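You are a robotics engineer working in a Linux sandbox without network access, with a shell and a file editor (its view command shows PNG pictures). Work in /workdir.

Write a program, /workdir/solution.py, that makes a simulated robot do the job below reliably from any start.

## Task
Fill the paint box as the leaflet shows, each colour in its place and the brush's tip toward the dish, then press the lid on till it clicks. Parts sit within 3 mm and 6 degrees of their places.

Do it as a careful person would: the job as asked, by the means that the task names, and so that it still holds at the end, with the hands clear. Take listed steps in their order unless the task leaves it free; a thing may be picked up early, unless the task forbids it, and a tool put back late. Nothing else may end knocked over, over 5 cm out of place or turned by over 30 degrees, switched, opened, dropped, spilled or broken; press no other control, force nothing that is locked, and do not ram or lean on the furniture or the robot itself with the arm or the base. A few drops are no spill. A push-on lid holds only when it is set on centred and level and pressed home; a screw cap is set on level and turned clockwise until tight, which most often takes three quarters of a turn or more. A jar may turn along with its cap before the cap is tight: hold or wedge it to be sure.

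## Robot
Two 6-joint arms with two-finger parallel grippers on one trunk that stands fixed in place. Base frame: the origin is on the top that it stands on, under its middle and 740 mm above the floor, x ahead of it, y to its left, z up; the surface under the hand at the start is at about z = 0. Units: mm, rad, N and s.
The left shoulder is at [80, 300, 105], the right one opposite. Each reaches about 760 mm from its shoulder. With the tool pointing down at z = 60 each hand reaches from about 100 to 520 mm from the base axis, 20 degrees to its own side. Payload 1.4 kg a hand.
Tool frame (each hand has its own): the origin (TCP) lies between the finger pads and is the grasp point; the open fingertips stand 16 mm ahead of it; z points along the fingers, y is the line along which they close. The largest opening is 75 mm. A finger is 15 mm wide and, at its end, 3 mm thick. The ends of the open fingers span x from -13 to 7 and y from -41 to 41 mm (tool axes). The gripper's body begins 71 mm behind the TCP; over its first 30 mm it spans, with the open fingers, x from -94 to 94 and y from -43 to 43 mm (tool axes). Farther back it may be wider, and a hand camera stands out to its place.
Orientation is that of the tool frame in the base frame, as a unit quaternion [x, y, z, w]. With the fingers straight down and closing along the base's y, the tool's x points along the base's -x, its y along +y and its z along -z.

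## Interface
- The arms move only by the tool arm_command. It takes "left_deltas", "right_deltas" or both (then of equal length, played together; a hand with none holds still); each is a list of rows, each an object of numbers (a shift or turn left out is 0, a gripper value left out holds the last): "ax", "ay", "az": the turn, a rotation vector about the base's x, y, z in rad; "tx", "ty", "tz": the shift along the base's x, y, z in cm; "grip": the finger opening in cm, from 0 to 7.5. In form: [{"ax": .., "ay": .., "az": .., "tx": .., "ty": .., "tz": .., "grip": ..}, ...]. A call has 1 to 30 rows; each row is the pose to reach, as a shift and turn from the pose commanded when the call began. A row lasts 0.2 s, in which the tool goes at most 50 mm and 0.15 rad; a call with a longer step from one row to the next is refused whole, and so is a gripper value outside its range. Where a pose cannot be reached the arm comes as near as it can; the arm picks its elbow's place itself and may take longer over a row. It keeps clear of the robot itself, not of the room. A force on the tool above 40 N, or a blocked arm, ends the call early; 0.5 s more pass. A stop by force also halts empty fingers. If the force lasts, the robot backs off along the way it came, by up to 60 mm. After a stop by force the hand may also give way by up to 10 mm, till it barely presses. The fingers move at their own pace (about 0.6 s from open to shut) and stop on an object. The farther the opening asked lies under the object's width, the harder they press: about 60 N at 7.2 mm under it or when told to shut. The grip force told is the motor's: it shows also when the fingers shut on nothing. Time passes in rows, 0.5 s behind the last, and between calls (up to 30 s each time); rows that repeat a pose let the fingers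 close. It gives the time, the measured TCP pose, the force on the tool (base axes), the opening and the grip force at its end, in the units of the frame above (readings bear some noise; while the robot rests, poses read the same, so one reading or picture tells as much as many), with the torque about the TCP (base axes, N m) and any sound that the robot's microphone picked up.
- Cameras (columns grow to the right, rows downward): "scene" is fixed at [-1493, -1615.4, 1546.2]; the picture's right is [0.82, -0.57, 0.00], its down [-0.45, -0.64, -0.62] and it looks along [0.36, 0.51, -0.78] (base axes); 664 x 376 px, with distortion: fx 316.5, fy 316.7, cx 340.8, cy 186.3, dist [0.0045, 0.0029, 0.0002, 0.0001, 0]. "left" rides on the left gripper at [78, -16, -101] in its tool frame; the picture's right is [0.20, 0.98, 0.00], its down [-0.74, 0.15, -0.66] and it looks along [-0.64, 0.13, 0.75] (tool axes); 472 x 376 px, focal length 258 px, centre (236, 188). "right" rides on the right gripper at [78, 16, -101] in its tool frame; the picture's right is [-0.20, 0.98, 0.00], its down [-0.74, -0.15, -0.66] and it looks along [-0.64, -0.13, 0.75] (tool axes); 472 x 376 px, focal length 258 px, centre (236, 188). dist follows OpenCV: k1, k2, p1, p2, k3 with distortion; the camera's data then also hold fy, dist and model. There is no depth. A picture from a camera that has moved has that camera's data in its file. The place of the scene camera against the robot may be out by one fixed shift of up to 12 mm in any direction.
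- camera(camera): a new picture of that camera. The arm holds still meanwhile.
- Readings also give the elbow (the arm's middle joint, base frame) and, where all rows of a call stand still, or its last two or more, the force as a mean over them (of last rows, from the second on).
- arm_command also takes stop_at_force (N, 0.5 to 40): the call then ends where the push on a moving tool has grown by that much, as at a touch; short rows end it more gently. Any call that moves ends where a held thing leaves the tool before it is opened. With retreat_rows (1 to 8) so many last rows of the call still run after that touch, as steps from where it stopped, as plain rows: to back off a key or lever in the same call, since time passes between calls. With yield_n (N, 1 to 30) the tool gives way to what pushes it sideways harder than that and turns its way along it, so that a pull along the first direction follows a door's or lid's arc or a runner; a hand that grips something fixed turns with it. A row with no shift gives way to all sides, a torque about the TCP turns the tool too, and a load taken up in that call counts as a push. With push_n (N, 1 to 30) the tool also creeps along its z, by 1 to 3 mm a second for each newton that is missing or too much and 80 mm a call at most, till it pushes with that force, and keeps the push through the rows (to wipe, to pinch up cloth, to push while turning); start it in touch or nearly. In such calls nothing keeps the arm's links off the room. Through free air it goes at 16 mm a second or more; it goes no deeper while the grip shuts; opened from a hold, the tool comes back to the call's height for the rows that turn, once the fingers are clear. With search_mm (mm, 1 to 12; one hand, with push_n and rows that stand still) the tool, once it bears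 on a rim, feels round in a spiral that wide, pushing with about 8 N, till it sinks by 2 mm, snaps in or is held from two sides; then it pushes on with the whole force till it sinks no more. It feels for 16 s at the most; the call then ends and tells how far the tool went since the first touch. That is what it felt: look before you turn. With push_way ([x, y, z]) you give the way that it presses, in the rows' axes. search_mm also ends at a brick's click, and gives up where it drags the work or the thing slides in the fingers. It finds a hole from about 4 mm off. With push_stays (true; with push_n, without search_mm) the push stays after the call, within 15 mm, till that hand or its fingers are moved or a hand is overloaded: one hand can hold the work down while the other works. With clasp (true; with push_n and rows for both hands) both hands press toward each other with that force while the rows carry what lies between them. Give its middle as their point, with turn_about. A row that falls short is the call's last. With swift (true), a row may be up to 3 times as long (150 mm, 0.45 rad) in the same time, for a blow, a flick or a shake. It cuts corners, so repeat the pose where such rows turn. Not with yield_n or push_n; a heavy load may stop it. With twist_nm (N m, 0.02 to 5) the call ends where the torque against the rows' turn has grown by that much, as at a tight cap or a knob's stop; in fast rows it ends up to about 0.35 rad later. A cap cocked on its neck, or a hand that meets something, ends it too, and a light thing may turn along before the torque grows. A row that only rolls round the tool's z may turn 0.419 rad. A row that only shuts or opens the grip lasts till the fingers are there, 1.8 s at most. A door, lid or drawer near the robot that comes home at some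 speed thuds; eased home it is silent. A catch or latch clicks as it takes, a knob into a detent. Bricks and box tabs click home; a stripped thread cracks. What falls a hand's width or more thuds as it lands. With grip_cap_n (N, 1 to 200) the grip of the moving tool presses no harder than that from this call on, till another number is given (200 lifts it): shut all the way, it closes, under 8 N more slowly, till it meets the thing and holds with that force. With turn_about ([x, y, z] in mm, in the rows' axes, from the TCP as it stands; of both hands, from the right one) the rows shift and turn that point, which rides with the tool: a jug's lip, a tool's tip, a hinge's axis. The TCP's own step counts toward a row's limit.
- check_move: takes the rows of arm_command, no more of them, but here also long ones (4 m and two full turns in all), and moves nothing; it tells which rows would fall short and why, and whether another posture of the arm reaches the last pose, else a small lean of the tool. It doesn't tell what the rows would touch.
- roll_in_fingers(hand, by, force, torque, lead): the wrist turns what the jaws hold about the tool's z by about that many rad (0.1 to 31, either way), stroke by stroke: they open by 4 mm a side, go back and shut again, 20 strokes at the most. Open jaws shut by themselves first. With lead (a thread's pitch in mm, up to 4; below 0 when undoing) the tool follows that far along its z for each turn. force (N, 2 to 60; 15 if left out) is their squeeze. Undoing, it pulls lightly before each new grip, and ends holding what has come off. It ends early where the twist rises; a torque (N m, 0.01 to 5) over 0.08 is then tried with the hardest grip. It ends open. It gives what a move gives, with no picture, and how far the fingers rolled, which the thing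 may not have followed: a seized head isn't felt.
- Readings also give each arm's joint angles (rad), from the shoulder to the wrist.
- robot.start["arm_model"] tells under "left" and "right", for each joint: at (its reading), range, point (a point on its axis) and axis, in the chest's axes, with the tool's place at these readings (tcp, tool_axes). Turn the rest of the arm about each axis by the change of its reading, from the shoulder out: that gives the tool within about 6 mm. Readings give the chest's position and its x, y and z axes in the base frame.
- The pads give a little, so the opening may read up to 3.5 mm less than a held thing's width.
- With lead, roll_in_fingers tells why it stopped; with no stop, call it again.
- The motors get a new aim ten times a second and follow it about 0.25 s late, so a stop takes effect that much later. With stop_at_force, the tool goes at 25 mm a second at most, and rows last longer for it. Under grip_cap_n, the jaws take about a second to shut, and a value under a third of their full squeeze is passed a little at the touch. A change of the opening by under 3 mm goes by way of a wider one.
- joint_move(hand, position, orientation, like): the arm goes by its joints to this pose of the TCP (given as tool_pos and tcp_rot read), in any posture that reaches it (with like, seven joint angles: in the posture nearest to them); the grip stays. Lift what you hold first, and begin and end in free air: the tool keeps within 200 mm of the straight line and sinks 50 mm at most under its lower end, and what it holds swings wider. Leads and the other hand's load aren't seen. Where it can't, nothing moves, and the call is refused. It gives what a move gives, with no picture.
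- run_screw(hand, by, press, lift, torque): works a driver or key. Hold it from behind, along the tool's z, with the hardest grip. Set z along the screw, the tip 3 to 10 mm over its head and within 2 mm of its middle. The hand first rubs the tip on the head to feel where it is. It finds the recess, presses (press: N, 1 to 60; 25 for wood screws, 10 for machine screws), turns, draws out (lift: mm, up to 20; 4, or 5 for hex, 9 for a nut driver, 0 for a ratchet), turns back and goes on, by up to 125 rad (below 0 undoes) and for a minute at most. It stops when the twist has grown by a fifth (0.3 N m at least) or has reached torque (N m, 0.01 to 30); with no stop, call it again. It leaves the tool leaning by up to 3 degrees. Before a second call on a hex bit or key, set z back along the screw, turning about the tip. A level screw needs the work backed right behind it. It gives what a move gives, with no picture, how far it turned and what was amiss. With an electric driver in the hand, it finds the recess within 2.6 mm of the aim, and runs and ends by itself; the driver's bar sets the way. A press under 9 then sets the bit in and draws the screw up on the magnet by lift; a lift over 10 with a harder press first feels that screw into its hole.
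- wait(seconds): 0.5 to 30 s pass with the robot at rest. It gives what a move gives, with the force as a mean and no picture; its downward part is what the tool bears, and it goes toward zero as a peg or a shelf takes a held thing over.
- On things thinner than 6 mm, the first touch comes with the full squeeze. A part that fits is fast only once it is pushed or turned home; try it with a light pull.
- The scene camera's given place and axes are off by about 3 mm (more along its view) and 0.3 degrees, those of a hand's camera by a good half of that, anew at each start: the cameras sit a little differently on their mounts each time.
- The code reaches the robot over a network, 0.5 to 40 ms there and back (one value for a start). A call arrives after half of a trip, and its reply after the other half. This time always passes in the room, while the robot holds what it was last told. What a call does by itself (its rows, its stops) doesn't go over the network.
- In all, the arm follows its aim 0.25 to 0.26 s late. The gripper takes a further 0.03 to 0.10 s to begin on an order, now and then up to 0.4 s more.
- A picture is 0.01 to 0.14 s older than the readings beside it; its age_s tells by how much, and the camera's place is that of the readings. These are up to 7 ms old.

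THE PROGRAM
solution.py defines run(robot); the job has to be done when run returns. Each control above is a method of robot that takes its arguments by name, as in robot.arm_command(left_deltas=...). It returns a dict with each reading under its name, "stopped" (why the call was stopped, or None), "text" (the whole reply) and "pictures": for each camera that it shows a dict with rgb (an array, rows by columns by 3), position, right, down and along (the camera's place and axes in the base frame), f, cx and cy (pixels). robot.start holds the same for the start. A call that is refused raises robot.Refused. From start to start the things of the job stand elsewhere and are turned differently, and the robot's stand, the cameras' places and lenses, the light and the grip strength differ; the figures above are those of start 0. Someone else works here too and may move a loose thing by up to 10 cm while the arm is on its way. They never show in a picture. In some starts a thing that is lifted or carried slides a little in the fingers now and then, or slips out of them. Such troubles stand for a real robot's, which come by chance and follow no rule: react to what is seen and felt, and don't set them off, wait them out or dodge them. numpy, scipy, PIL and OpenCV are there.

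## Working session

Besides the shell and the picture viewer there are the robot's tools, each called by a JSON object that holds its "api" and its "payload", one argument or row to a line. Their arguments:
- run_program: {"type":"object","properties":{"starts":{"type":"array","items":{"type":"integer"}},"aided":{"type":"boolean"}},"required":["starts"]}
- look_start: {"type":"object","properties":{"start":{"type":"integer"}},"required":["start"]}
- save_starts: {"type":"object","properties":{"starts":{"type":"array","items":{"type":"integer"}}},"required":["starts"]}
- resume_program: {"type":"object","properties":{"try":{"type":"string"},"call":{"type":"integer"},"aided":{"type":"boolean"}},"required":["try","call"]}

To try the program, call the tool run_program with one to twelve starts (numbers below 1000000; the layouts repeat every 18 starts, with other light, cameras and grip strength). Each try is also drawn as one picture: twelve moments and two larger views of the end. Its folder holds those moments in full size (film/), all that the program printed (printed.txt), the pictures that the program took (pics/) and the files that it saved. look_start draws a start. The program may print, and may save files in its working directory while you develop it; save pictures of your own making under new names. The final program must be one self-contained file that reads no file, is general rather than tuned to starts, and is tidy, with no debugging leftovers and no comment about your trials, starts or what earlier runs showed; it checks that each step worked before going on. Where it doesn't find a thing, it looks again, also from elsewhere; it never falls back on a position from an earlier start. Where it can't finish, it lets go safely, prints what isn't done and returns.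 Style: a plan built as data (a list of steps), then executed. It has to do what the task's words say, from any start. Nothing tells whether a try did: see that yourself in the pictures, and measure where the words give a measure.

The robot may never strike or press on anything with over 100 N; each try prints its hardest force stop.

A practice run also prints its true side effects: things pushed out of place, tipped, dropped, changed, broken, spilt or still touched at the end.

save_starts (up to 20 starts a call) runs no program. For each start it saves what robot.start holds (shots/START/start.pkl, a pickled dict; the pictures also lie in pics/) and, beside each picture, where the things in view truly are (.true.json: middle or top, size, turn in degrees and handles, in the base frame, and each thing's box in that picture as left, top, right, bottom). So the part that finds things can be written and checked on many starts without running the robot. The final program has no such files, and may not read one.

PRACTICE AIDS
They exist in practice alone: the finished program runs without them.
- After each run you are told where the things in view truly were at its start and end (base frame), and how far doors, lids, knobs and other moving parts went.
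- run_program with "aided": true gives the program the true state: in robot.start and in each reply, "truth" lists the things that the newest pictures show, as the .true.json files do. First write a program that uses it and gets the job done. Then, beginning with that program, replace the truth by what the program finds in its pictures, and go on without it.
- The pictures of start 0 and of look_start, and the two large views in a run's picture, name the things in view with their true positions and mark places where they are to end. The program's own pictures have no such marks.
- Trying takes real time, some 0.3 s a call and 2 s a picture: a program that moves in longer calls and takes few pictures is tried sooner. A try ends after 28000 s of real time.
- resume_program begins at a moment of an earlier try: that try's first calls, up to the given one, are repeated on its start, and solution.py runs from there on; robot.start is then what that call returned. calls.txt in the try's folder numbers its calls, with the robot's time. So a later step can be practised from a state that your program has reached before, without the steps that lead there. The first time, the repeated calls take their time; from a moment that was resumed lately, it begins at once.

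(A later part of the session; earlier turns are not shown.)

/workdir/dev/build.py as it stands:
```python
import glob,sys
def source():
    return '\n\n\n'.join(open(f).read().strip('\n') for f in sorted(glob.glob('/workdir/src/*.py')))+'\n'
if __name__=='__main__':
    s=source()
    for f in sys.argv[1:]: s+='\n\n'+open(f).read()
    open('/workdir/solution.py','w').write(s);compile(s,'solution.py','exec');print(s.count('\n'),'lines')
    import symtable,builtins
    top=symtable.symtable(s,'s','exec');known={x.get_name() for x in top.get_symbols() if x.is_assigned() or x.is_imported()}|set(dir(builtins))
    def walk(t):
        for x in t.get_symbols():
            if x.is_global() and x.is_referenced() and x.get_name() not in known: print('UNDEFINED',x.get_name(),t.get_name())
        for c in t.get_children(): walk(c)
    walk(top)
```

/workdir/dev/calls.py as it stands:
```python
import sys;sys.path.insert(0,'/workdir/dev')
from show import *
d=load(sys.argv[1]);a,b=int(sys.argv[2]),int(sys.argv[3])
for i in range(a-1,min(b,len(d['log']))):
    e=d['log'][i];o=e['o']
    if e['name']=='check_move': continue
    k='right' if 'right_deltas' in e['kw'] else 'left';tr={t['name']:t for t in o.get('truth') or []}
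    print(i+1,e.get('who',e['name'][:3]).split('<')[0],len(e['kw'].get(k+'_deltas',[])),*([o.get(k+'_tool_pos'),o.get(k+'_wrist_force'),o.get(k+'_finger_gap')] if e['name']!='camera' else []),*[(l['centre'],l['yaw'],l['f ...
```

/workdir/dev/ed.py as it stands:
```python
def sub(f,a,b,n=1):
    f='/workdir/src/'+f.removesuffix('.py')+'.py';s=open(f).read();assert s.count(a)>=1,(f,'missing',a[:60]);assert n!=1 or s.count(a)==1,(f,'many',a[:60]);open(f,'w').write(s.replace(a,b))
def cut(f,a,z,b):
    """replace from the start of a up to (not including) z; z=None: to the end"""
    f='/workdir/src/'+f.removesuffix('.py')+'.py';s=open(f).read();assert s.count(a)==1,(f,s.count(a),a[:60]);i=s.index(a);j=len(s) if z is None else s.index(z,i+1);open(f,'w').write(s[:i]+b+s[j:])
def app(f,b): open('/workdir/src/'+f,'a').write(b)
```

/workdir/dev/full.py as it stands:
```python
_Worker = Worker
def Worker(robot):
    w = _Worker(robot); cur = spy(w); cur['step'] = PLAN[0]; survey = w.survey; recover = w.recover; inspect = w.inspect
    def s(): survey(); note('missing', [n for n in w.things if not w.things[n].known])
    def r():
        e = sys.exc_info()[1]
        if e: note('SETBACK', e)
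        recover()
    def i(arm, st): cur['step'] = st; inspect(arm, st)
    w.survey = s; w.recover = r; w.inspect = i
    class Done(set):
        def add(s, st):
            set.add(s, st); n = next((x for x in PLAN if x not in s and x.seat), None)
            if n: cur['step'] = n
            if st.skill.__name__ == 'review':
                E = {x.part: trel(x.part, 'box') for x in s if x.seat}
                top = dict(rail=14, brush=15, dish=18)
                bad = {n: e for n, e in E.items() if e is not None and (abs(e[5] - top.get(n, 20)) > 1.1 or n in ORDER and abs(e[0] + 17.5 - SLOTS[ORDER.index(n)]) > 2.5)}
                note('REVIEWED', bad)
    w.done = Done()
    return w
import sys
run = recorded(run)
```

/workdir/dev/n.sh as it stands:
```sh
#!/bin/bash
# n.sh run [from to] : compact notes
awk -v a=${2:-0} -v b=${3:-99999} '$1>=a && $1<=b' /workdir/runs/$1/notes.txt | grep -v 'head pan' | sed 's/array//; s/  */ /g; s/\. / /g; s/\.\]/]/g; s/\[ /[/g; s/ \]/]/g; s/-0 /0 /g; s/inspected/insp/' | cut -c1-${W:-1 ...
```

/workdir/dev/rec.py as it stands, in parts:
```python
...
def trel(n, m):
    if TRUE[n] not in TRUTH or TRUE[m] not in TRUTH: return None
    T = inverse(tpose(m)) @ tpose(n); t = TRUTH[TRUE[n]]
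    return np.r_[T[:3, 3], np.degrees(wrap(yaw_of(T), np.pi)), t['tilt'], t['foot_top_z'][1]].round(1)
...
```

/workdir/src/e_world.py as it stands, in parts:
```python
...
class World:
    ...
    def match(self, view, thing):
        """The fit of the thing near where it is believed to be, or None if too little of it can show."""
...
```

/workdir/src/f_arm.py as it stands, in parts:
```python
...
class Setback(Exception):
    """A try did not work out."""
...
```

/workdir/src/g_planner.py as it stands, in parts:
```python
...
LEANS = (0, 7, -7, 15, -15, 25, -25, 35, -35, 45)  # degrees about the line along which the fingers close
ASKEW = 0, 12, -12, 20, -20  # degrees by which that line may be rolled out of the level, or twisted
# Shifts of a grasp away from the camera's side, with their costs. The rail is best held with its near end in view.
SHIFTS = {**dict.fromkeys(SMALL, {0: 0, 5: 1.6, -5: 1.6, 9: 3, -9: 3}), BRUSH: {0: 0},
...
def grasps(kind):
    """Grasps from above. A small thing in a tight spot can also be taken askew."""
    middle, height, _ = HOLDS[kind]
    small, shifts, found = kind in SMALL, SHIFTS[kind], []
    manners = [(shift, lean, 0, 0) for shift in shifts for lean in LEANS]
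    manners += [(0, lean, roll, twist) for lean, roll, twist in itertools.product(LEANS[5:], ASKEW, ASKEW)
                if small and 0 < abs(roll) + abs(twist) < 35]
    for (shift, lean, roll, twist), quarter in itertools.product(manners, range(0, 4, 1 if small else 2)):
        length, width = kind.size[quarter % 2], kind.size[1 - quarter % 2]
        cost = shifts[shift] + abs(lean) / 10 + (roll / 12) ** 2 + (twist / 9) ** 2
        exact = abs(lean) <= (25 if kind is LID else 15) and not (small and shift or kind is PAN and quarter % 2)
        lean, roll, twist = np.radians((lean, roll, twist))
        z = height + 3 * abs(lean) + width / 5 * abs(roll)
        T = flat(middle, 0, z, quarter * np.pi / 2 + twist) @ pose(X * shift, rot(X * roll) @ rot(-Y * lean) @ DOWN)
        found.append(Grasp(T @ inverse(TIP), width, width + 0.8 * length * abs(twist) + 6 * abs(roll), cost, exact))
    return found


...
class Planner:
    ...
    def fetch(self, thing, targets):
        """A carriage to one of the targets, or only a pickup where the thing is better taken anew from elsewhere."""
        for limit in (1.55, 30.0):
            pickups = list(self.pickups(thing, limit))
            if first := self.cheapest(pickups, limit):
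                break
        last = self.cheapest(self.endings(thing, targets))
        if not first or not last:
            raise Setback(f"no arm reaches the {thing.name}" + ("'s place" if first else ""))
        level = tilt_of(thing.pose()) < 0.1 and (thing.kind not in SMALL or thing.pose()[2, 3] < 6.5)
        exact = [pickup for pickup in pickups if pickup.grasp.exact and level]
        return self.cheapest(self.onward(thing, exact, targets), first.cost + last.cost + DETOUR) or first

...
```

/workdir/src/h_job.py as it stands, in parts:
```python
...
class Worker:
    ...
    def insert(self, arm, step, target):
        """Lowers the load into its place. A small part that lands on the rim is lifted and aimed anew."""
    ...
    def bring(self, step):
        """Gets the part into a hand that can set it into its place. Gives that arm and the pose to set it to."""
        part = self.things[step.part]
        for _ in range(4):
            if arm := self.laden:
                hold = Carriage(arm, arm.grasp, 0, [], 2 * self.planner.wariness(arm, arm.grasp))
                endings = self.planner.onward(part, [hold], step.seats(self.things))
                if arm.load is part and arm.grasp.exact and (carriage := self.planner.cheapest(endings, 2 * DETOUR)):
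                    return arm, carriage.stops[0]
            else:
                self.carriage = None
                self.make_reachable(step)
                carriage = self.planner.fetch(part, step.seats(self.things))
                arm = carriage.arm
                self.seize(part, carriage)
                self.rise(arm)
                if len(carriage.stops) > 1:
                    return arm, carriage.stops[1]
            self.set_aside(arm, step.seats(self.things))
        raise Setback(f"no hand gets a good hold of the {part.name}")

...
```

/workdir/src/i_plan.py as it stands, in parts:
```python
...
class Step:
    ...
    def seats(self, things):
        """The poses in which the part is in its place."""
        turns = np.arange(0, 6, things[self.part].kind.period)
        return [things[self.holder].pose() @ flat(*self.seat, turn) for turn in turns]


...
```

{"api": "run_program", "payload": {
  "starts": [1008,90,108,126,2,10],
  "aided": true
}}

```text
start 1008: the program ran to its end; ended at 431 s after 317 calls; force stops 0; side effects: none; picture: runs/034_start1008/film.png
truly, at the start (base frame, mm): paint box middle [194.0, 157.0, 5.0], turned 171.0 degrees; pan rail middle [373.0, 118.0, 4.0], turned -79.0 degrees; brown paint pan middle [404.0, -136.0, 6.0], turned -139.0 degrees; black paint pan middle [565.0, 306.0, 6.0], turned -53.0 degrees; mixing dish middle [433.0, -52.0, 6.0], turned -105.0 degrees; paint brush middle [423.0, 347.0, 13.0], turned -84.0 degrees; paint box lid middle [455.0, 120.0, 10.0], turned -87.0 degrees; grey paint pan middle [326.0, 340.0, 10.0], turned -83.0 degrees; brush rest middle [421.0, 369.0, 6.0], turned -84.0 degrees; paint pan tray middle [299.0, 390.0, 6.0], turned -90.0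 degrees; paint pan tray middle [200.0, -96.0, 6.0], turned -90.0 degrees; paint box leaflet middle [607.0, 33.0, 133.0], turned -91.0 degrees
truly, at the end (base frame, mm): paint box middle [194.0, 157.0, 5.0], turned 171.0 degrees; pan rail middle [373.0, 118.0, 4.0], turned -79.0 degrees; yellow paint pan middle [160.0, 34.0, 6.0], turned -140.0 degrees; orange paint pan middle [341.0, -118.0, 6.0], turned -159.0 degrees; red paint pan middle [235.0, 271.0, 6.0], turned 56.0 degrees; pink paint pan middle [223.0, -156.0, 10.0], turned -147.0 degrees; green paint pan middle [207.0, -219.0, 6.0], turned -10.0 degrees; brown paint pan middle [407.0, -138.0, 6.0], turned -139.0 degrees; mixing dish middle [433.0, -52.0, 6.0], turned -105.0 degrees; paint brush middle [423.0, 347.0, 13.0], turned -84.0 degrees; paint box lid middle [455.0, 120.0, 10.0], turned -87.0 degrees; paint pan tray middle [196.0, -100.0, 6.0], turned -90.0 degrees; paint pan tray middle [299.0, 390.0, 6.0], turned -90.0 degrees
calls 317 pics 64 cpu 34

start 90: the program ran to its end; ended at 418 s after 306 calls; force stops 0; side effects: none; picture: runs/034_start90/film.png
truly, at the start (base frame, mm): paint box middle [194.0, 157.0, 5.0], turned 171.0 degrees; pan rail middle [373.0, 118.0, 4.0], turned -79.0 degrees; brown paint pan middle [404.0, -136.0, 6.0], turned -139.0 degrees; black paint pan middle [565.0, 306.0, 6.0], turned -53.0 degrees; paint brush middle [423.0, 347.0, 13.0], turned -84.0 degrees; paint box lid middle [455.0, 120.0, 10.0], turned -87.0 degrees; grey paint pan middle [326.0, 340.0, 10.0], turned -83.0 degrees; brush rest middle [421.0, 369.0, 6.0], turned -84.0 degrees; paint pan tray middle [299.0, 390.0, 6.0], turned -90.0 degrees; paint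 pan tray middle [200.0, -96.0, 6.0], turned -90.0 degrees; paint box leaflet middle [607.0, 33.0, 133.0], turned -91.0 degrees
truly, at the end (base frame, mm): paint box middle [194.0, 157.0, 5.0], turned 171.0 degrees; yellow paint pan middle [156.0, 42.0, 6.0], turned -140.0 degrees; orange paint pan middle [334.0, -108.0, 6.0], turned -166.0 degrees; red paint pan middle [235.0, 271.0, 6.0], turned 53.0 degrees; pink paint pan middle [224.0, -155.0, 10.0], turned -147.0 degrees; green paint pan middle [59.0, -233.0, 6.0], turned -130.0 degrees; brown paint pan middle [404.0, -136.0, 6.0], turned -139.0 degrees; mixing dish middle [433.0, -52.0, 6.0], turned -105.0 degrees; paint box lid middle [455.0, 120.0, 10.0], turned -87.0 degrees; paint pan tray middle [197.0, -99.0, 6.0], turned -90.0 degrees; paint pan tray middle [299.0, 390.0, 6.0], turned -90.0 degrees; paint box leaflet middle [607.0, 33.0, 133.0], turned -91.0 degrees
calls 306 pics 62 cpu 35

start 108: the program ran to its end; ended at 333 s after 243 calls; force stops 0; side effects: none; picture: runs/034_start108/film.png
truly, at the start (base frame, mm): paint box middle [194.0, 157.0, 5.0], turned 171.0 degrees; pan rail middle [373.0, 118.0, 4.0], turned -79.0 degrees; brown paint pan middle [404.0, -136.0, 6.0], turned -139.0 degrees; black paint pan middle [565.0, 306.0, 6.0], turned -53.0 degrees; mixing dish middle [433.0, -52.0, 6.0], turned -105.0 degrees; paint brush middle [423.0, 347.0, 13.0], turned -84.0 degrees; paint box lid middle [455.0, 120.0, 10.0], turned -87.0 degrees; grey paint pan middle [326.0, 340.0, 10.0], turned -83.0 degrees; brush rest middle [421.0, 369.0, 6.0], turned -84.0 degrees; paint pan tray middle [299.0, 390.0, 6.0], turned -90.0 degrees; paint pan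 tray middle [200.0, -96.0, 6.0], turned -90.0 degrees; paint box leaflet middle [607.0, 33.0, 133.0], turned -91.0 degrees
truly, at the end (base frame, mm): paint box middle [194.0, 157.0, 5.0], turned 171.0 degrees; pan rail middle [373.0, 118.0, 4.0], turned -79.0 degrees; pink paint pan middle [226.0, -153.0, 10.0], turned -147.0 degrees; green paint pan middle [224.0, -232.0, 6.0], turned -5.0 degrees; mixing dish middle [433.0, -52.0, 6.0], turned -105.0 degrees; paint brush middle [423.0, 347.0, 13.0], turned -84.0 degrees; paint box lid middle [455.0, 120.0, 10.0], turned -87.0 degrees; paint pan tray middle [200.0, -96.0, 6.0], turned -90.0 degrees; paint box leaflet middle [607.0, 33.0, 133.0], turned -91.0 degrees
calls 243 pics 49 cpu 37

start 126: the program ran to its end; ended at 436 s after 325 calls; force stops 0; side effects: none; picture: runs/034_start126/film.png
truly, at the start (base frame, mm): paint box middle [194.0, 157.0, 5.0], turned 171.0 degrees; pan rail middle [373.0, 118.0, 4.0], turned -79.0 degrees; teal paint pan middle [375.0, 545.0, 6.0], turned -7.0 degrees; brown paint pan middle [404.0, -136.0, 6.0], turned -139.0 degrees; black paint pan middle [565.0, 306.0, 6.0], turned -53.0 degrees; mixing dish middle [433.0, -52.0, 6.0], turned -105.0 degrees; paint brush middle [423.0, 347.0, 13.0], turned -84.0 degrees; paint box lid middle [455.0, 120.0, 10.0], turned -87.0 degrees; grey paint pan middle [326.0, 340.0, 10.0], turned -83.0 degrees; brush rest middle [421.0, 369.0, 6.0], turned -84.0 degrees; paint pan tray middle [299.0, 390.0, 6.0], turned -90.0 degrees; paint pan tray middle [200.0, -96.0, 6.0], turned -90.0 degrees; paint box leaflet middle [607.0, 33.0, 133.0], turned -91.0 degrees
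truly, at the end (base frame, mm): paint box middle [194.0, 157.0, 5.0], turned 171.0 degrees; pan rail middle [373.0, 118.0, 4.0], turned -79.0 degrees; red paint pan middle [230.0, 262.0, 6.0], turned 33.0 degrees; purple paint pan middle [221.0, 83.0, 6.0], turned -44.0 degrees; mixing dish middle [433.0, -52.0, 6.0], turned -105.0 degrees; paint brush middle [423.0, 347.0, 13.0], turned -84.0 degrees; paint box lid middle [455.0, 120.0, 10.0], turned -87.0 degrees; paint pan tray middle [298.0, 387.0, 6.0], turned -90.0 degrees; paint pan tray middle [200.0, -96.0, 6.0], turned -90.0 degrees; paint box leaflet middle [607.0, 33.0, 133.0], turned -91.0 degrees
calls 325 pics 65 cpu 35

start 2: the program ran to its end; ended at 380 s after 276 calls; force stops 0; side effects: none; picture: runs/034_start2/film.png
truly, at the start (base frame, mm): paint box middle [234.0, 186.0, 5.0], turned 6.0 degrees; pan rail middle [500.0, 357.0, 4.0], turned -89.0 degrees; mixing dish middle [380.0, 107.0, 6.0], turned -72.0 degrees; paint brush middle [421.0, 332.0, 13.0], turned -90.0 degrees; paint box lid middle [468.0, 88.0, 10.0], turned 80.0 degrees; brush rest middle [421.0, 354.0, 6.0], turned -90.0 degrees; grey paint pan middle [326.0, 340.0, 10.0], turned -83.0 degrees; paint pan tray middle [299.0, 390.0, 6.0], turned -90.0 degrees; paint pan tray middle [299.0, -100.0, 6.0], turned -90.0 degrees; paint box leaflet middle [634.0, 92.0, 133.0], turned -91.0 degrees
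truly, at the end (base frame, mm): paint box middle [234.0, 186.0, 5.0], turned 6.0 degrees; pan rail middle [500.0, 357.0, 4.0], turned -89.0 degrees; yellow paint pan middle [185.0, 254.0, 6.0], turned -19.0 degrees; pink paint pan middle [274.0, -256.0, 6.0], turned -83.0 degrees; teal paint pan middle [304.0, 263.0, 6.0], turned -149.0 degrees; black paint pan middle [243.0, 262.0, 6.0], turned -122.0 degrees; mixing dish middle [380.0, 107.0, 6.0], turned -72.0 degrees; paint brush middle [421.0, 332.0, 13.0], turned -90.0 degrees; paint box lid middle [468.0, 88.0, 10.0], turned 80.0 degrees; grey paint pan middle [323.0, 340.0, 10.0], turned -83.0 degrees; paint pan tray middle [296.0, 389.0, 6.0], turned -90.0 degrees; brush rest middle [421.0, 354.0, 6.0], turned -90.0 degrees; paint pan tray middle [299.0, -100.0, 6.0], turned -90.0 degrees; paint box leaflet middle [634.0, 92.0, 133.0], turned -91.0 degrees
calls 275 pics 56 cpu 31

start 10: the program ran to its end; ended at 380 s after 269 calls; force stops 0; side effects: none; picture: runs/034_start10/film.png
truly, at the start (base frame, mm): paint box middle [199.0, 104.0, 5.0], turned -89.0 degrees; pan rail middle [273.0, 97.0, 4.0], turned -90.0 degrees; paint box lid middle [384.0, 96.0, 10.0], turned -96.0 degrees; paint pan tray middle [199.0, 340.0, 6.0], turned -90.0 degrees; paint box leaflet middle [543.0, 95.0, 133.0], turned -90.0 degrees; paint pan tray middle [199.0, -150.0, 6.0], turned -90.0 degrees
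truly, at the end (base frame, mm): paint box middle [199.0, 104.0, 5.0], turned -89.0 degrees; pan rail middle [273.0, 97.0, 4.0], turned -90.0 degrees; red paint pan middle [94.0, 521.0, 6.0], turned -125.0 degrees; blue paint pan middle [212.0, 460.0, 6.0], turned -100.0 degrees; brown paint pan middle [286.0, -279.0, 6.0], turned -75.0 degrees; black paint pan middle [313.0, 497.0, 6.0], turned 94.0 degrees; paint box lid middle [384.0, 96.0, 10.0], turned -96.0 degrees; paint pan tray middle [199.0, 340.0, 6.0], turned -90.0 degrees; paint pan tray middle [199.0, -150.0, 6.0], turned -90.0 degrees
calls 268 pics 56 cpu 42
```

```bash
cd /workdir && for r in runs/034_*; do echo $r; dev/n.sh $(basename $r) | grep -E "HARD|REPLY|REFUSED|SETB" | sed 's/\.0//g; s/HARD//'; done; cat > dev/res.py <<'E'
import sys,re,collections
D=collections.defaultdict(list)
for l in sys.stdin:
    m=re.match(r'\d+ RES (\(\(.*?\), -?\d\)) (.*)',l);r=m[2]
    r=re.sub(r'gap (\S+) \S+',r'g\1',r).replace('along ','a').replace('turn ','t').replace('tilt ','/').replace('.0','').replace('  ',' ').replace(' between the fingers','MISS');r=re.sub(r' up 1[5-9]| up 2\d| ok','',r)
    D[eval(m[1])].append(r)
for k in sorted(D,key=lambda k:(k[0][1],k[0][2],k[0][0],k[1])): print(*k[0],k[1],'|',' | '.join(sorted(D[k])))
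E
cat runs/034_*/notes.txt | grep RES | python3 dev/res.py
```

```text
runs/034_start10
63  teal left 13.2 19 [-25 0 12] ([91, 183, 6], 90, 0)
67 REPLY None ["left hand out of reach, approached as far as the arm can: row 5 (row 5: the arm would meet the robot's body; short by 9 mm and 0 r
68  ! the left arm was stopped on its way ([91, 183, 6], 90, 0)
73  teal right 17.7 19 [25 0 0] ([91, 183, 6], 90, 0)
78 REPLY None ["right hand out of reach, approached as far as the arm can: row 5 (row 5: the arm would meet the robot's body; short by 15 mm and 0
79  ! the right arm was stopped on its way ([91, 183, 6], 90, 0)
83  teal left 18.4 16 [0 0 -0] ([91, 183, 6], 90, 0)
90 REPLY None ["left hand out of reach, approached as far as the arm can: row 6 (row 6: the arm would meet the robot's body; short by 5 mm and 0 r
90 REFUSED joint_move it found no way there; nothing moved
90  ! the left arm was stopped on its way ([91, 183, 6], 90, 0)
96  teal left 19.9 19 [-25 0 20] ([91, 183, 6], 90, 0)
105  held ([89, 186, 6], 112, 1)
118  done ([302, 425, 6], 84, 0)
126 SETBACK the grey is not where it was
157 SETBACK the red is not where it was
179 SETBACK the teal is not where it was
254 SETBACK the red is not where it was
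266 SETBACK the blue is not where it was
runs/034_start1008
95  yellow left 18.2 19 [-35 0 0] ([135, 308, 6], -103, 0)
104 REPLY None ["left hand out of reach, approached as far as the arm can: row 2 (row 2: the arm would meet the robot's body; short by 6 mm and 0 
105  ! the left arm was stopped on its way ([135, 308, 6], -103, 0)
110  yellow right 18.4 16 [-34 12 -20] ([135, 308, 6], -103, 0)
128  held ([133, 309, 6], -122, 3)
142  done ([160, 34, 6], -140, 0)
172 SETBACK the brown is not where it was
215 SETBACK the brown is not where it was
227 SETBACK the orange is not where it was
276 SETBACK the brown is not where it was
runs/034_start108
68  yellow left 15 19 [-34 12 0] ([135, 308, 6], -103, 0)
71  ! the yellow is not where it was ([53, 359, 6], -104, 0)
74  ! no arm reaches the yellow ([53, 359, 6], -104, 0)
77  ! no arm reaches the yellow ([53, 359, 6], -104, 0)
80  ! no arm reaches the yellow ([53, 359, 6], -104, 0)
83  ! no arm reaches the yellow ([53, 359, 6], -104, 0)
86  ! no arm reaches the yellow ([53, 359, 6], -104, 0)
128 SETBACK the teal is not where it was
142 SETBACK the green is not where it was
149 REPLY None ['the left forearm leant on something, up to 4 N']
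206 SETBACK the teal is not where it was
215 SETBACK the red is not where it was
227 SETBACK the blue is not where it was
241 SETBACK the green is not where it was
runs/034_start126
95  yellow left 17.9 19 [-35 0 0] ([135, 308, 6], -103, 0)
103 REPLY None ["left hand out of reach, approached as far as the arm can: row 2 (row 2: the arm would meet the robot's body; short by 3 mm and 01
104  ! the left arm was stopped on its way ([135, 308, 6], -103, 0)
109  yellow left 18.9 16 [-23 -20 -12] ([135, 308, 6], -103, 0)
122  held ([131, 309, 8], -112, 21)
136  done ([339, 256, 6], -39, 0)
234 SETBACK the teal is not where it was
runs/034_start2
63  red left 5 16 [-24 12 -0] ([135, 258, 6], 82, 0)
76  held ([133, 261, 6], 83, 6)
90  done ([233, 84, 6], -1, 0)
115 SETBACK the pink is not where it was
153 SETBACK the purple is not where it was
201 REFUSED arm_command row 1 steps farther than a row can; nothing moved
202 REPLY None ["left hand out of reach, approached as far as the arm can: row 1 (row 1: the arm can't take that pose from this posture; short by 0 
runs/034_start90
83  yellow left 15.2 19 [-35 0 0] ([135, 308, 6], -103, 0)
92 REPLY None ["left hand out of reach, approached as far as the arm can: row 2 (row 2: the arm would meet the robot's body; short by 6 mm and 017
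93  ! the left arm was stopped on its way ([135, 308, 6], -103, 0)
98  yellow right 18.4 16 [-34 12 -20] ([135, 308, 6], -103, 0)
120  held ([131, 314, 7], -126, 13)
134  done ([156, 42, 6], -140, 0)
174 SETBACK the green is not where it was
223 SETBACK the brown is not where it was
257 SETBACK the brown is not where it was
304 SETBACK the orange is not where it was
45 0 0 0 | 16 g14.6 a0 t0 /0 | 16 g14.8 a-0.4 t-1 /1
35 0 20 0 | 16 g14.8 a-2.2 t-21 /3 | 19 g17.6 a-4.1 t20 /2 | 19 g17.8 a-6.1 t17 /0 | 19 g17.8 a-6.1 t21 /2
45 12 0 0 | 16 two g15.2 a-2 t1 /6
35 12 12 0 | 16 g14.6 a-2 t348 /13 | 16 two g14.9 a-0.4 t-11 /7
-25 20 -12 0 | 16 two g14.6 a3.3 t-12 /13 | 16 two g14.7 a2.3 t-13 /8 | 16 two g15.1 a1.9 t10 /10 | 16 two g15.5 a1.4 t8 /6 | 16MISS a2.2 t4 /0 | 19MISS two a9.8 t-4 /0
-35 20 0 0 | 16 two g14 a0.9 t0 /3 | 16 two g14.8 a2 t0 /25 | 19 down beside the red two a0.2 t-2 /0 | 19 me down on something a0 t0 /0 | 19MISS two a0.8 t-2 /0
-25 20 0 0 | 16 two g16 a0.4 t0 /0 | 19 g18 a2 t2 /10 | 19 two g18.2 a4 t-1 /13 | 19 two g18.6 a0.6 t-1 /3 | 19 two g18.9 a0 t0 /0 up 13 | 19 two g19.1 a0 t-1 /0 up 13
35 20 0 0 | 16 two g16.3 a-0.2 t-2 /3 | 19 two g17.7 a-1.1 t3 /12 | 19 two g19 a-1.1 t-5 /0
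-25 20 12 0 | 16 two g14.7 a4.6 t-13 /14 | 16 two g14.8 a3.1 t14 /18 | 16 two g14.9 a2.2 t11 /23 | 16MISS a0.4 t-4 /0 | 19MISS two a157.8 t-125 /0 | 19MISS two a22.9 t-31 /0
```

```bash
cd /workdir && cat > /tmp/e.py <<'E'
import sys;sys.path.insert(0,'/workdir/dev')
from ed import *
g='g_planner'
sub(g,'''    manners += [(0, lean, roll, twist) for lean, roll, twist in itertools.product(LEANS[5:], ASKEW, ASKEW)
                if small and 0 < abs(roll) + abs(twist) < 35]
''','''    manners += [(0, lean, roll, twist) for lean in LEANS[5:] for roll, twist in ASKEW if small]
''')
sub(g,'''ASKEW = 0, 12, -12, 20, -20  # degrees by which that line may be rolled out of the level, or twisted
''','''# Degrees by which that line may be rolled out of the level, and twisted against the thing's sides.
ASKEW = [*filter(any, itertools.product((0, 12, -12), (0, 12, -12, 20, -20))), (20, 0), (-20, 0)]
''')
sub(g,"(twist / 9) ** 2","(twist / 11) ** 2")
E
python3 /tmp/e.py; python3 dev/calls.py 034_start2 196 206; dev/n.sh 034_start2 185 215; for r in runs/02[689]_*; do echo -n "$(grep -c 'not where' $r/notes.txt) "; done; echo; cat runs/02[689]_*/notes.txt | grep 'not where' | cut -d' ' -f4 | sort | uniq -c | tr '\n' ' '
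```

```text
196 grip 3 [269.2, -248.6, 33.4] [-1.6, 1.4, -0.9] 17.6
197 move 7 [269.5, -247.4, 43.5] [0.7, -0.4, -1.2] 17.6
198 move 7 [265.4, -248.0, 31.4] [0.1, -0.7, 2.3] 17.6
199 lower 6 [266.1, -249.7, 31.2] [0.8, 0.0, 3.7] 17.6
200 lower 3 [266.2, -250.2, 30.9] [-1.0, 2.1, 4.1] 17.6
201 lower 3 [266.3, -250.6, 30.7] [-1.9, 4.7, 3.9] 17.6
202 grip 3 [267.9, -250.3, 32.5] [1.0, -0.2, 0.3] 28.4
203 hold_here 0 [267.9, -250.3, 32.5] [-0.2, -0.2, -0.3] 28.4
204 move 12 [268.1, -248.7, 69.7] [-1.5, 4.7, -0.6] 28.4
205 snap 0
201 RES ((35, 0, 20), 0) 19 ok gap 17.6 17.6 along -4.1 turn 20.0 tilt 2.0 up 15.0
201 REFUSED arm_command row 1 steps farther than a row can; nothing moved
202 REPLY None ["left hand out of reach, approached as far as the arm can: row 1 (row 1: the arm can't take that pose from this posture; short by 0.0 
0 0 0 1 0 1 0 0 0 1 0 0 2 0 1 1 0 1 1 1 0 0 0 0 
      1 brush       1 lid       1 orange       1 pink       1 purple       3 rail       1 teal       1 yellow 
```

```bash
cd /workdir && cat > /tmp/e.py <<'E'
import sys;sys.path.insert(0,'/workdir/dev')
from ed import *
g='g_planner';h='h_job'
sub(g,'''            raise Setback(f"no arm reaches the {thing.name}" + ("'s place" if first else ""))
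''','''            return None
''')
sub(g,'''"""A carriage to one of the targets, or only a pickup where the thing is better taken anew from elsewhere."""''','''"""A carriage to one of the targets, a mere pickup if the thing is better taken anew elsewhere, or None."""''')
sub(h,'''                carriage = self.planner.fetch(part, step.seats(self.things))
''','''                if not (carriage := self.planner.fetch(part, step.seats(self.things))):
                    part.known = False
                    raise Setback(f"the {part.name} or its place is out of reach")
''')
E
python3 /tmp/e.py; python3 dev/dry.py 0 2 | tail -4; P=.02 python3 dev/dry.py 10 3 | tail -4; python3 dev/build.py dev/rec.py dev/full.py
```

```text
The paint box is filled and its lid has clicked shut.
2 300 calls 25 s
The paint box is filled and its lid has clicked shut.
0 303 calls 28 s
The paint box is filled and its lid has clicked shut.
10 309 calls 23 s
The paint box is filled and its lid has clicked shut.
3 351 calls 36 s
2067 lines
```

{"api": "run_program", "payload": {
  "starts": [162,180,74,92,82,100,86,78],
  "aided": true
}}

```text
start 162: the program ran to its end; ended at 697 s after 562 calls; force stops 0; side effects: none; picture: runs/035_start162/film.png
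truly, at the start (base frame, mm): paint box middle [194.0, 157.0, 5.0], turned 171.0 degrees; pan rail middle [373.0, 118.0, 4.0], turned -79.0 degrees; brown paint pan middle [404.0, -136.0, 6.0], turned -139.0 degrees; black paint pan middle [565.0, 306.0, 6.0], turned -53.0 degrees; mixing dish middle [433.0, -52.0, 6.0], turned -105.0 degrees; paint brush middle [423.0, 347.0, 13.0], turned -84.0 degrees; paint box lid middle [455.0, 120.0, 10.0], turned -87.0 degrees; grey paint pan middle [326.0, 340.0, 10.0], turned -83.0 degrees; brush rest middle [421.0, 369.0, 6.0], turned -84.0 degrees; paint pan tray middle [299.0, 390.0, 6.0], turned -90.0 degrees; paint pan tray middle [200.0, -96.0, 6.0], turned -90.0 degrees; paint box leaflet middle [607.0, 33.0, 133.0], turned -91.0 degrees
truly, at the end (base frame, mm): paint box middle [194.0, 157.0, 5.0], turned 171.0 degrees; pan rail middle [210.0, 147.0, 10.0], turned -9.0 degrees; yellow paint pan middle [127.0, 301.0, 6.0], turned -110.0 degrees; red paint pan middle [229.0, 265.0, 6.0], turned 35.0 degrees; purple paint pan middle [221.0, 83.0, 6.0], turned -44.0 degrees; blue paint pan middle [481.0, 405.0, 6.0], turned 77.0 degrees; black paint pan middle [565.0, 306.0, 6.0], turned -53.0 degrees; mixing dish middle [433.0, -52.0, 6.0], turned -105.0 degrees; paint brush middle [423.0, 347.0, 13.0], turned -84.0 degrees; paint box lid middle [455.0, 120.0, 10.0], turned -87.0 degrees; paint pan tray middle [299.0, 390.0, 6.0], turned -90.0 degrees; grey paint pan middle [326.0, 340.0, 10.0], turned -83.0 degrees; brush rest middle [421.0, 369.0, 6.0], turned -84.0 degrees; paint pan tray middle [200.0, -96.0, 6.0], turned -90.0 degrees
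Stopped, as the right arm was stopped on its way. Not done: put in yellow, put in orange, put in red, put in pink, put in purple, put in blue, put in teal, put in green, put in brown, put in black, put in brush, put in dish, review box, put in lid, press home lid.
calls 562 pics 54 cpu 80

start 180: the program ran to its end; ended at 1136 s after 949 calls; force stops 0; side effects: none; picture: runs/035_start180/film.png
truly, at the start (base frame, mm): paint box middle [194.0, 157.0, 5.0], turned 171.0 degrees; pan rail middle [373.0, 118.0, 4.0], turned -79.0 degrees; brown paint pan middle [404.0, -136.0, 6.0], turned -139.0 degrees; black paint pan middle [565.0, 306.0, 6.0], turned -53.0 degrees; mixing dish middle [433.0, -52.0, 6.0], turned -105.0 degrees; paint brush middle [423.0, 347.0, 13.0], turned -84.0 degrees; paint box lid middle [455.0, 120.0, 10.0], turned -87.0 degrees; grey paint pan middle [326.0, 340.0, 10.0], turned -83.0 degrees; brush rest middle [421.0, 369.0, 6.0], turned -84.0 degrees; paint pan tray middle [299.0, 390.0, 6.0], turned -90.0 degrees; paint pan tray middle [200.0, -96.0, 6.0], turned -90.0 degrees; paint box leaflet middle [607.0, 33.0, 133.0], turned -91.0 degrees
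truly, at the end (base frame, mm): paint box middle [169.0, 138.0, 5.0], turned 180.0 degrees; paint box lid middle [169.0, 138.0, 15.0], turned 0.0 degrees; paint pan tray middle [299.0, 390.0, 6.0], turned -90.0 degrees; brush rest middle [421.0, 369.0, 6.0], turned -84.0 degrees; paint pan tray middle [196.0, -99.0, 6.0], turned -89.0 degrees
The paint box is filled and its lid has clicked shut.
calls 949 pics 183 cpu 64

start 74: the program ran to its end; ended at 682 s after 641 calls; force stops 0; side effects: none; picture: runs/035_start74/film.png
truly, at the start (base frame, mm): paint box middle [234.0, 186.0, 5.0], turned 6.0 degrees; pan rail middle [500.0, 357.0, 4.0], turned -89.0 degrees; mixing dish middle [380.0, 107.0, 6.0], turned -72.0 degrees; paint brush middle [421.0, 332.0, 13.0], turned -90.0 degrees; paint box lid middle [468.0, 88.0, 10.0], turned 80.0 degrees; brush rest middle [421.0, 354.0, 6.0], turned -90.0 degrees; grey paint pan middle [326.0, 340.0, 10.0], turned -83.0 degrees; paint pan tray middle [299.0, 390.0, 6.0], turned -90.0 degrees; paint pan tray middle [299.0, -100.0, 6.0], turned -90.0 degrees; paint box leaflet middle [634.0, 92.0, 133.0], turned -91.0 degrees
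truly, at the end (base frame, mm): paint box middle [227.0, 182.0, 5.0], turned 7.0 degrees; pan rail middle [208.0, 187.0, 10.0], turned 7.0 degrees; yellow paint pan middle [124.0, 178.0, 15.0], turned 7.0 degrees; orange paint pan middle [142.0, 180.0, 15.0], turned -173.0 degrees; red paint pan middle [161.0, 182.0, 15.0], turned 7.0 degrees; pink paint pan middle [180.0, 184.0, 15.0], turned -173.0 degrees; purple paint pan middle [199.0, 186.0, 15.0], turned 7.0 degrees; blue paint pan middle [107.0, 319.0, 6.0], turned -58.0 degrees; teal paint pan middle [304.0, 263.0, 6.0], turned -149.0 degrees; green paint pan middle [124.0, 97.0, 6.0], turned -119.0 degrees; black paint pan middle [255.0, 264.0, 6.0], turned -136.0 degrees; paint brush middle [421.0, 332.0, 13.0], turned -90.0 degrees; paint box lid middle [468.0, 88.0, 10.0], turned 80.0 degrees; paint pan tray middle [299.0, 390.0, 6.0], turned -90.0 degrees; grey paint pan middle [326.0, 340.0, 10.0], turned -83.0 degrees; brush rest middle [421.0, 354.0, 6.0], turned -90.0 degrees
Stopped, as the blue or its place is out of reach. Not done: put in blue, put in teal, put in green, put in brown, put in black, put in brush, put in dish, review box, put in lid, press home lid.
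calls 641 pics 124 cpu 88

start 92: the program ran to its end; ended at 1080 s after 923 calls; force stops 1, the hardest at 40 N; side effects: none; picture: runs/035_start92/film.png
truly, at the start (base frame, mm): paint box middle [234.0, 186.0, 5.0], turned 6.0 degrees; pan rail middle [500.0, 357.0, 4.0], turned -89.0 degrees; mixing dish middle [380.0, 107.0, 6.0], turned -72.0 degrees; paint brush middle [421.0, 332.0, 13.0], turned -90.0 degrees; paint box lid middle [468.0, 88.0, 10.0], turned 80.0 degrees; brush rest middle [421.0, 354.0, 6.0], turned -90.0 degrees; grey paint pan middle [326.0, 340.0, 10.0], turned -83.0 degrees; paint pan tray middle [299.0, 390.0, 6.0], turned -90.0 degrees; paint pan tray middle [299.0, -100.0, 6.0], turned -90.0 degrees; paint box leaflet middle [634.0, 92.0, 133.0], turned -91.0 degrees
truly, at the end (base frame, mm): paint box lid middle [223.0, 186.0, 15.0], turned -175.0 degrees; paint pan tray middle [299.0, 390.0, 6.0], turned -90.0 degrees; grey paint pan middle [326.0, 340.0, 10.0], turned -83.0 degrees; brush rest middle [421.0, 354.0, 6.0], turned -90.0 degrees; paint pan tray middle [299.0, -100.0, 6.0], turned -90.0 degrees
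The paint box is filled and its lid has clicked shut.
calls 923 pics 190 cpu 64

start 82: the program ran to its end; ended at 972 s after 817 calls; force stops 0; side effects: none; picture: runs/035_start82/film.png
truly, at the start (base frame, mm): paint box middle [199.0, 104.0, 5.0], turned -89.0 degrees; pan rail middle [273.0, 97.0, 4.0], turned -90.0 degrees; paint brush middle [306.0, 304.0, 13.0], turned -95.0 degrees; paint box lid middle [384.0, 96.0, 10.0], turned -96.0 degrees; paint pan tray middle [199.0, 340.0, 6.0], turned -90.0 degrees; paint box leaflet middle [543.0, 95.0, 133.0], turned -90.0 degrees; paint pan tray middle [199.0, -150.0, 6.0], turned -90.0 degrees
truly, at the end (base frame, mm): paint box lid middle [200.0, 110.0, 15.0], turned -89.0 degrees; paint pan tray middle [200.0, 337.0, 6.0], turned -90.0 degrees; brush rest middle [308.0, 326.0, 6.0], turned -96.0 degrees; paint pan tray middle [199.0, -150.0, 6.0], turned -90.0 degrees
The paint box is filled and its lid has clicked shut.
calls 817 pics 171 cpu 60

start 100: the program ran to its end; ended at 957 s after 799 calls; force stops 0; side effects: none; picture: runs/035_start100/film.png
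truly, at the start (base frame, mm): paint box middle [199.0, 104.0, 5.0], turned -89.0 degrees; pan rail middle [273.0, 97.0, 4.0], turned -90.0 degrees; paint brush middle [306.0, 304.0, 13.0], turned -95.0 degrees; paint box lid middle [384.0, 96.0, 10.0], turned -96.0 degrees; brush rest middle [308.0, 326.0, 6.0], turned -95.0 degrees; paint pan tray middle [199.0, 340.0, 6.0], turned -90.0 degrees; paint box leaflet middle [543.0, 95.0, 133.0], turned -90.0 degrees; paint pan tray middle [199.0, -150.0, 6.0], turned -90.0 degrees
truly, at the end (base frame, mm): paint box lid middle [194.0, 111.0, 15.0], turned -89.0 degrees; paint pan tray middle [199.0, 340.0, 6.0], turned -90.0 degrees; brush rest middle [307.0, 326.0, 6.0], turned -94.0 degrees; paint pan tray middle [199.0, -150.0, 6.0], turned -90.0 degrees
The paint box is filled and its lid has clicked shut.
calls 799 pics 171 cpu 52

start 86: the program ran to its end; ended at 1402 s after 1160 calls; force stops 0; side effects: none; picture: runs/035_start86/film.png
truly, at the start (base frame, mm): paint box middle [290.0, 30.0, 5.0], turned -89.0 degrees; pan rail middle [376.0, 41.0, 4.0], turned -93.0 degrees; yellow paint pan middle [478.0, 202.0, 6.0], turned 164.0 degrees; orange paint pan middle [362.0, -230.0, 6.0], turned -141.0 degrees; green paint pan middle [396.0, -146.0, 6.0], turned -66.0 degrees; brown paint pan middle [342.0, -364.0, 6.0], turned -95.0 degrees; black paint pan middle [362.0, 214.0, 6.0], turned 162.0 degrees; mixing dish middle [457.0, -174.0, 6.0], turned -147.0 degrees; paint brush middle [443.0, 306.0, 13.0], turned -87.0 degrees; paint box lid middle [456.0, 43.0, 10.0], turned -87.0 degrees; brush rest middle [442.0, 328.0, 6.0], turned -87.0 degrees;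 paint pan tray middle [284.0, 288.0, 6.0], turned -62.0 degrees; paint pan tray middle [277.0, -223.0, 6.0], turned -83.0 degrees; paint box leaflet middle [618.0, 59.0, 133.0], turned -87.0 degrees
truly, at the end (base frame, mm): paint box middle [283.0, 32.0, 5.0], turned -91.0 degrees; paint box lid middle [283.0, 32.0, 15.0], turned -91.0 degrees; paint pan tray middle [281.0, 291.0, 6.0], turned -61.0 degrees; paint pan tray middle [277.0, -223.0, 6.0], turned -83.0 degrees
The paint box is filled and its lid has clicked shut.
calls 1160 pics 214 cpu 77

start 78: the program ran to its end; ended at 1036 s after 857 calls; force stops 0; side effects: none; picture: runs/035_start78/film.png
truly, at the start (base frame, mm): paint box middle [294.0, 145.0, 5.0], turned -90.0 degrees; pan rail middle [371.0, 151.0, 4.0], turned -94.0 degrees; yellow paint pan middle [330.0, 517.0, 6.0], turned 106.0 degrees; red paint pan middle [349.0, 290.0, 6.0], turned 91.0 degrees; blue paint pan middle [130.0, 385.0, 6.0], turned 22.0 degrees; black paint pan middle [322.0, 404.0, 10.0], turned -20.0 degrees; mixing dish middle [462.0, -62.0, 6.0], turned -5.0 degrees; paint brush middle [487.0, 368.0, 13.0], turned -105.0 degrees; paint box lid middle [456.0, 103.0, 10.0], turned -88.0 degrees; grey paint pan middle [326.0, 340.0, 10.0], turned -83.0 degrees; brush rest middle [493.0, 390.0, 6.0], turned -105.0 degrees; paint pan tray middle [299.0, 390.0, 6.0], turned -90.0 degrees; paint pan tray middle [299.0, -100.0, 6.0], turned -90.0 degrees; paint box leaflet middle [637.0, 27.0, 133.0], turned -85.0 degrees
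truly, at the end (base frame, mm): paint box middle [291.0, 147.0, 5.0], turned -90.0 degrees; paint box lid middle [291.0, 147.0, 15.0], turned -90.0 degrees; paint pan tray middle [299.0, 390.0, 6.0], turned -90.0 degrees; grey paint pan middle [326.0, 340.0, 10.0], turned -83.0 degrees; brush rest middle [493.0, 390.0, 6.0], turned -104.0 degrees; paint pan tray middle [299.0, -100.0, 6.0], turned -90.0 degrees
The paint box is filled and its lid has clicked shut.
calls 857 pics 179 cpu 51
```

```bash
cd /workdir && f(){ W=200 dev/n.sh "$@" | grep -E "pick|SETB|REPLY|REFUSED|search " | sed 's/ hand out of reach, approached as far as the arm can//; s/REPLY None//; s/the arm would //; s/SETBACK the/!/; s/RELAY cost//; s/was stopped on its way/stop/' | cut -c1-100; }; f 035_start162 110 330; echo; f 035_start74 | grep -A9 -m1 "pick blue"; echo; f 035_start92 | grep -B2 -A1 -E "!|force"|head -40; echo; f 035_start180 110 230
```

```text
141 search yellow True [131 304 0] [135.0, 308.0, 6.0]
144 pick yellow left  14.2 grasp 5.1 19 35.0 [131 304 0]
163 ! yellow is not between the fingers
169 pick yellow right  15.8 grasp 7.8 16 38.56 [130 305 0]
175 !re is too little room beside the yellow
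181 pick yellow left  26.2 grasp 7.8 19 40.72 [127 305 2]
208 ! yellow is not between the fingers
215 ! yellow or its place is out of reach
222 search yellow True [121 298 0] [127.0, 301.0, 6.0]
225 pick yellow right  20.0 grasp 7.3 16 34.09 [121 298 0]
237  ['right: row 11 (row 11: meet the other arm; short by 7.0 mm and 0.017 rad)']
238 ! right arm stop
242 ! yellow or its place is out of reach
251 search yellow True [121 298 0] [127.0, 301.0, 6.0]
256 pick yellow right  27.0 grasp 6.7 16 36.44 [121 298 0]
268  ['right: row 11 (row 11: meet the other arm; short by 22.0 mm and 0.052 rad)']
269 ! right arm stop
275 ! yellow or its place is out of reach
284 search yellow True [121 298 0] [127.0, 301.0, 6.0]
288 pick yellow right  26.9 grasp 7.3 16 34.09 [121 298 0]
300  ['right: row 11 (row 11: meet the other arm; short by 6.0 mm and 0.017 rad)']
301 ! right arm stop
306 ! yellow or its place is out of reach
315 search yellow True [121 298 0] [127.0, 301.0, 6.0]
319 pick yellow right  27.0 grasp 7.3 16 34.09 [121 298 0]

432 pick blue left  10.5 grasp 5.3 16 27.09 [122 323 0]
445 ! blue is not between the fingers
451 pick blue left  13.8 grasp 6.8 16 38.56 [122 325 0]
454 ! blue is not where it was
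458 ! blue or its place is out of reach
465 search blue True [100 320 -0] [107.0, 319.0, 6.0]
467 ! blue or its place is out of reach
473 search blue True [100 320 -0] [107.0, 319.0, 6.0]
475 ! blue or its place is out of reach
481 search blue True [100 320 -0] [107.0, 319.0, 6.0]

71 pick rail left direct cost 0.0 grasp 0.0 26 42.0 [494 365 -0]
133 pick yellow left direct cost 3.2 grasp 1.5 19 35.0 [191 263 0]
136 ! yellow is not where it was
141 pick yellow left  3.0 grasp 2.5 16 32.0 [161 336 0]
--
464 search blue True [122 325 -0] [129.0, 323.0, 6.0]
467 pick blue left  11.9 grasp 5.3 16 27.09 [122 325 -0]
482 REPLY stopped in row 1 (left hand): the force on the tool passed its limit at 40 N (the readings
500 pick blue left direct cost 0.0 grasp 0.0 19 35.0 [220 535 -0]

131 search yellow True [130 305 0] [135.0, 308.0, 6.0]
134 pick yellow left  14.9 grasp 3.5 19 35.0 [130 305 0]
143  ["left: row 1 (row 1: meet the robot's body; short by 4.0 mm and 0.0 rad)"]
144 ! left arm stop
150 pick yellow right  16.8 grasp 7.8 16 38.56 [130 305 0]
188 pick yellow left direct cost 0.5 grasp 0.0 19 35.0 [156 32 0]
```

```bash
cd /workdir && c(){ python3 dev/calls.py "$@" | grep -v -E "recover" | sed 's/\.0//g' | cut -c1-110; echo; }; c 035_start162 150 163 yellow; c 035_start162 196 208 yellow; c 035_start74 437 446 blue; c 035_start92 474 486 blue; K=2 python3 dev/show.py 035_start162 161 206 035_start74 443 035_start92 481
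```

```text
150 snap 0 ([135, 308, 6], -103, [0, 11], 0)
151 nudge 4 [132.2, 322.8, 32.6] [-0.1, -0.4, 1.5] 34.9 ([135, 308, 6], -103, [0, 11], 0)
152 nudge 4 [132.9, 323.1, 31.8] [0.5, 0.3, 0.4] 34.9 ([135, 308, 6], -103, [0, 11], 0)
153 nudge 4 [133.4, 323.7, 31.1] [-0.2, 0.8, 1.2] 34.9 ([135, 308, 6], -103, [0, 11], 0)
154 nudge 4 [134.5, 325.1, 24.6] [-0.3, 0.1, 0.7] 34.9 ([135, 308, 6], -103, [0, 11], 0)
155 nudge 4 [134.5, 325.1, 24.5] [0.3, 0.2, 1.3] 34.9 ([135, 308, 6], -103, [0, 11], 0)
156 nudge 4 [134.4, 325.1, 24.5] [0.3, 0.2, 1.2] 34.9 ([135, 308, 6], -103, [0, 11], 0)
157 nudge 4 [134.3, 325, 24.5] [-0.9, -0.6, 1.4] 34.9 ([135, 308, 6], -103, [0, 11], 0)
158 nudge 4 [133.6, 324, 24.6] [-0.7, -0.3, 1.3] 34.9 ([135, 308, 6], -103, [0, 11], 0)
159 nudge 4 [133.5, 323.9, 24.6] [0, 0.7, 0.6] 34.9 ([135, 308, 6], -103, [0, 11], 0)
160 nudge 4 [133.6, 323.7, 24.6] [-0.7, -0.9, 1.4] 34.9 ([135, 308, 6], -103, [0, 11], 0)
161 snap 0 ([135, 308, 6], -103, [0, 11], 0)
162 grip 3 [133.6, 323.3, 24.9] [-0.1, 0.2, 0.7] 13.1 ([132, 306, 6], -94, [0, 11], 0)
163 grip 3 [133.5, 323.5, 24.9] [0.7, 1.1, -0.3] 35 ([132, 306, 6], -94, [0, 11], 0)

196 nudge 4 [135.7, 313.9, 37.4] [-0.3, 1.2, 0.2] 41.2 ([132, 306, 6], -94, [0, 11], 0)
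197 nudge 4 [139.7, 316.8, 30.8] [-1.3, 0.2, 0.4] 41.2 ([132, 306, 6], -94, [0, 11], 0)
198 nudge 4 [140, 317.5, 29.9] [-0.2, 0.8, 0.6] 41.2 ([132, 306, 6], -94, [0, 11], 0)
199 nudge 4 [139.2, 316.8, 29.5] [-0.5, 0.1, 0.8] 41.2 ([132, 306, 6], -94, [0, 11], 0)
200 nudge 4 [138.2, 316.1, 28.2] [-0.4, -0.3, 0.4] 41.2 ([132, 306, 6], -94, [0, 11], 0)
201 nudge 4 [137.3, 315.2, 27.5] [-1.3, 0.5, 0.9] 41.2 ([132, 306, 6], -94, [0, 11], 0)
202 nudge 4 [136.6, 314.6, 26.8] [-0.6, 0, 0.4] 41.2 ([132, 306, 6], -94, [0, 11], 0)
203 nudge 4 [136.1, 314.4, 26.5] [0.3, 0.5, 0.9] 41.2 ([132, 306, 6], -94, [0, 11], 0)
204 nudge 4 [135.5, 313.8, 26] [-0.7, 0.1, 1.2] 41.2 ([132, 306, 6], -94, [0, 11], 0)
205 nudge 4 [135.1, 313.3, 25.6] [-0.3, -0.7, 0.6] 41.2 ([132, 306, 6], -94, [0, 11], 0)
206 snap 0 ([132, 306, 6], -94, [0, 11], 0)
207 grip 3 [134.8, 312.5, 26.5] [-0.5, 0.8, 2] 12.7 ([127, 301, 6], -110, [0, 11], 0)
208 grip 3 [134.4, 312.3, 26.2] [-1.1, 0.5, 1.1] 41.1 ([127, 301, 6], -110, [0, 11], 0)

437 move 8 [135.7, 322.7, 35.7] [2.1, -0.9, -0.2] 27.1 ([129, 323, 6], -66, [0, 11], 0)
438 snap 0 ([129, 323, 6], -66, [0, 11], 0)
439 nudge 4 [135.1, 322.8, 30.8] [0.2, 0.4, -0.3] 27.1 ([129, 323, 6], -66, [0, 11], 0)
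440 nudge 4 [135.2, 321.4, 30.7] [0, 0, 1.1] 27.1 ([129, 323, 6], -66, [0, 11], 0)
441 nudge 4 [137.4, 321.7, 23.2] [-0.2, -0.3, 0.2] 27.1 ([129, 323, 6], -66, [0, 11], 0)
442 nudge 4 [135, 321.5, 21.4] [0.4, -0.5, 3.3] 27.1 ([129, 323, 6], -66, [0, 11], 0)
443 snap 0 ([129, 323, 6], -66, [0, 11], 0)
444 grip 3 [134.1, 321.3, 22.9] [-0.4, -1.2, 1] 9.9 ([107, 319, 6], -58, [0, 11], 0)
445 grip 3 [134, 321.3, 22.9] [-0.1, 1, 1.3] 27 ([107, 319, 6], -58, [0, 11], 0)

474 move 7 [135.5, 322.2, 35.7] [0.1, 0.4, 0.9] 26.8 ([129, 323, 6], -66, [0, 11], 0)
475 snap 0 ([129, 323, 6], -66, [0, 11], 0)
476 nudge 4 [135.1, 322.1, 30.1] [-0.7, 0.4, 1.3] 26.8 ([129, 323, 6], -66, [0, 11], 0)
477 nudge 4 [137, 322.3, 23.1] [-0.5, -0.2, 0.9] 26.8 ([129, 323, 6], -66, [0, 11], 0)
478 nudge 4 [135.1, 322, 21.2] [2.8, 0.6, 5.8] 26.9 ([129, 323, 6], -66, [0, 11], 0)
479 grip 3 [134.6, 321.8, 20.9] [-0.4, -1.1, 0.8] 18.9 ([129, 324, 6], -66, [0, 11], 0)
480 lower 6 [133.4, 321.8, 20.3] [-0.4, 0.2, 1.2] 18.9 ([128, 324, 6], -66, [0, 11], 0)
481 snap 0 ([128, 324, 6], -66, [0, 11], 0)
482 grip 3 [131.1, 322.2, 23.6] [0.5, -0.2, 1.4] 15.2 ([125, 325, 7], -68, [0, 14], 12)
483 move 13 [149.2, 326.1, 62] [-0.5, 0.1, -2] 15.4 ([143, 329, 45], -68, [38, 52], 11)
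```

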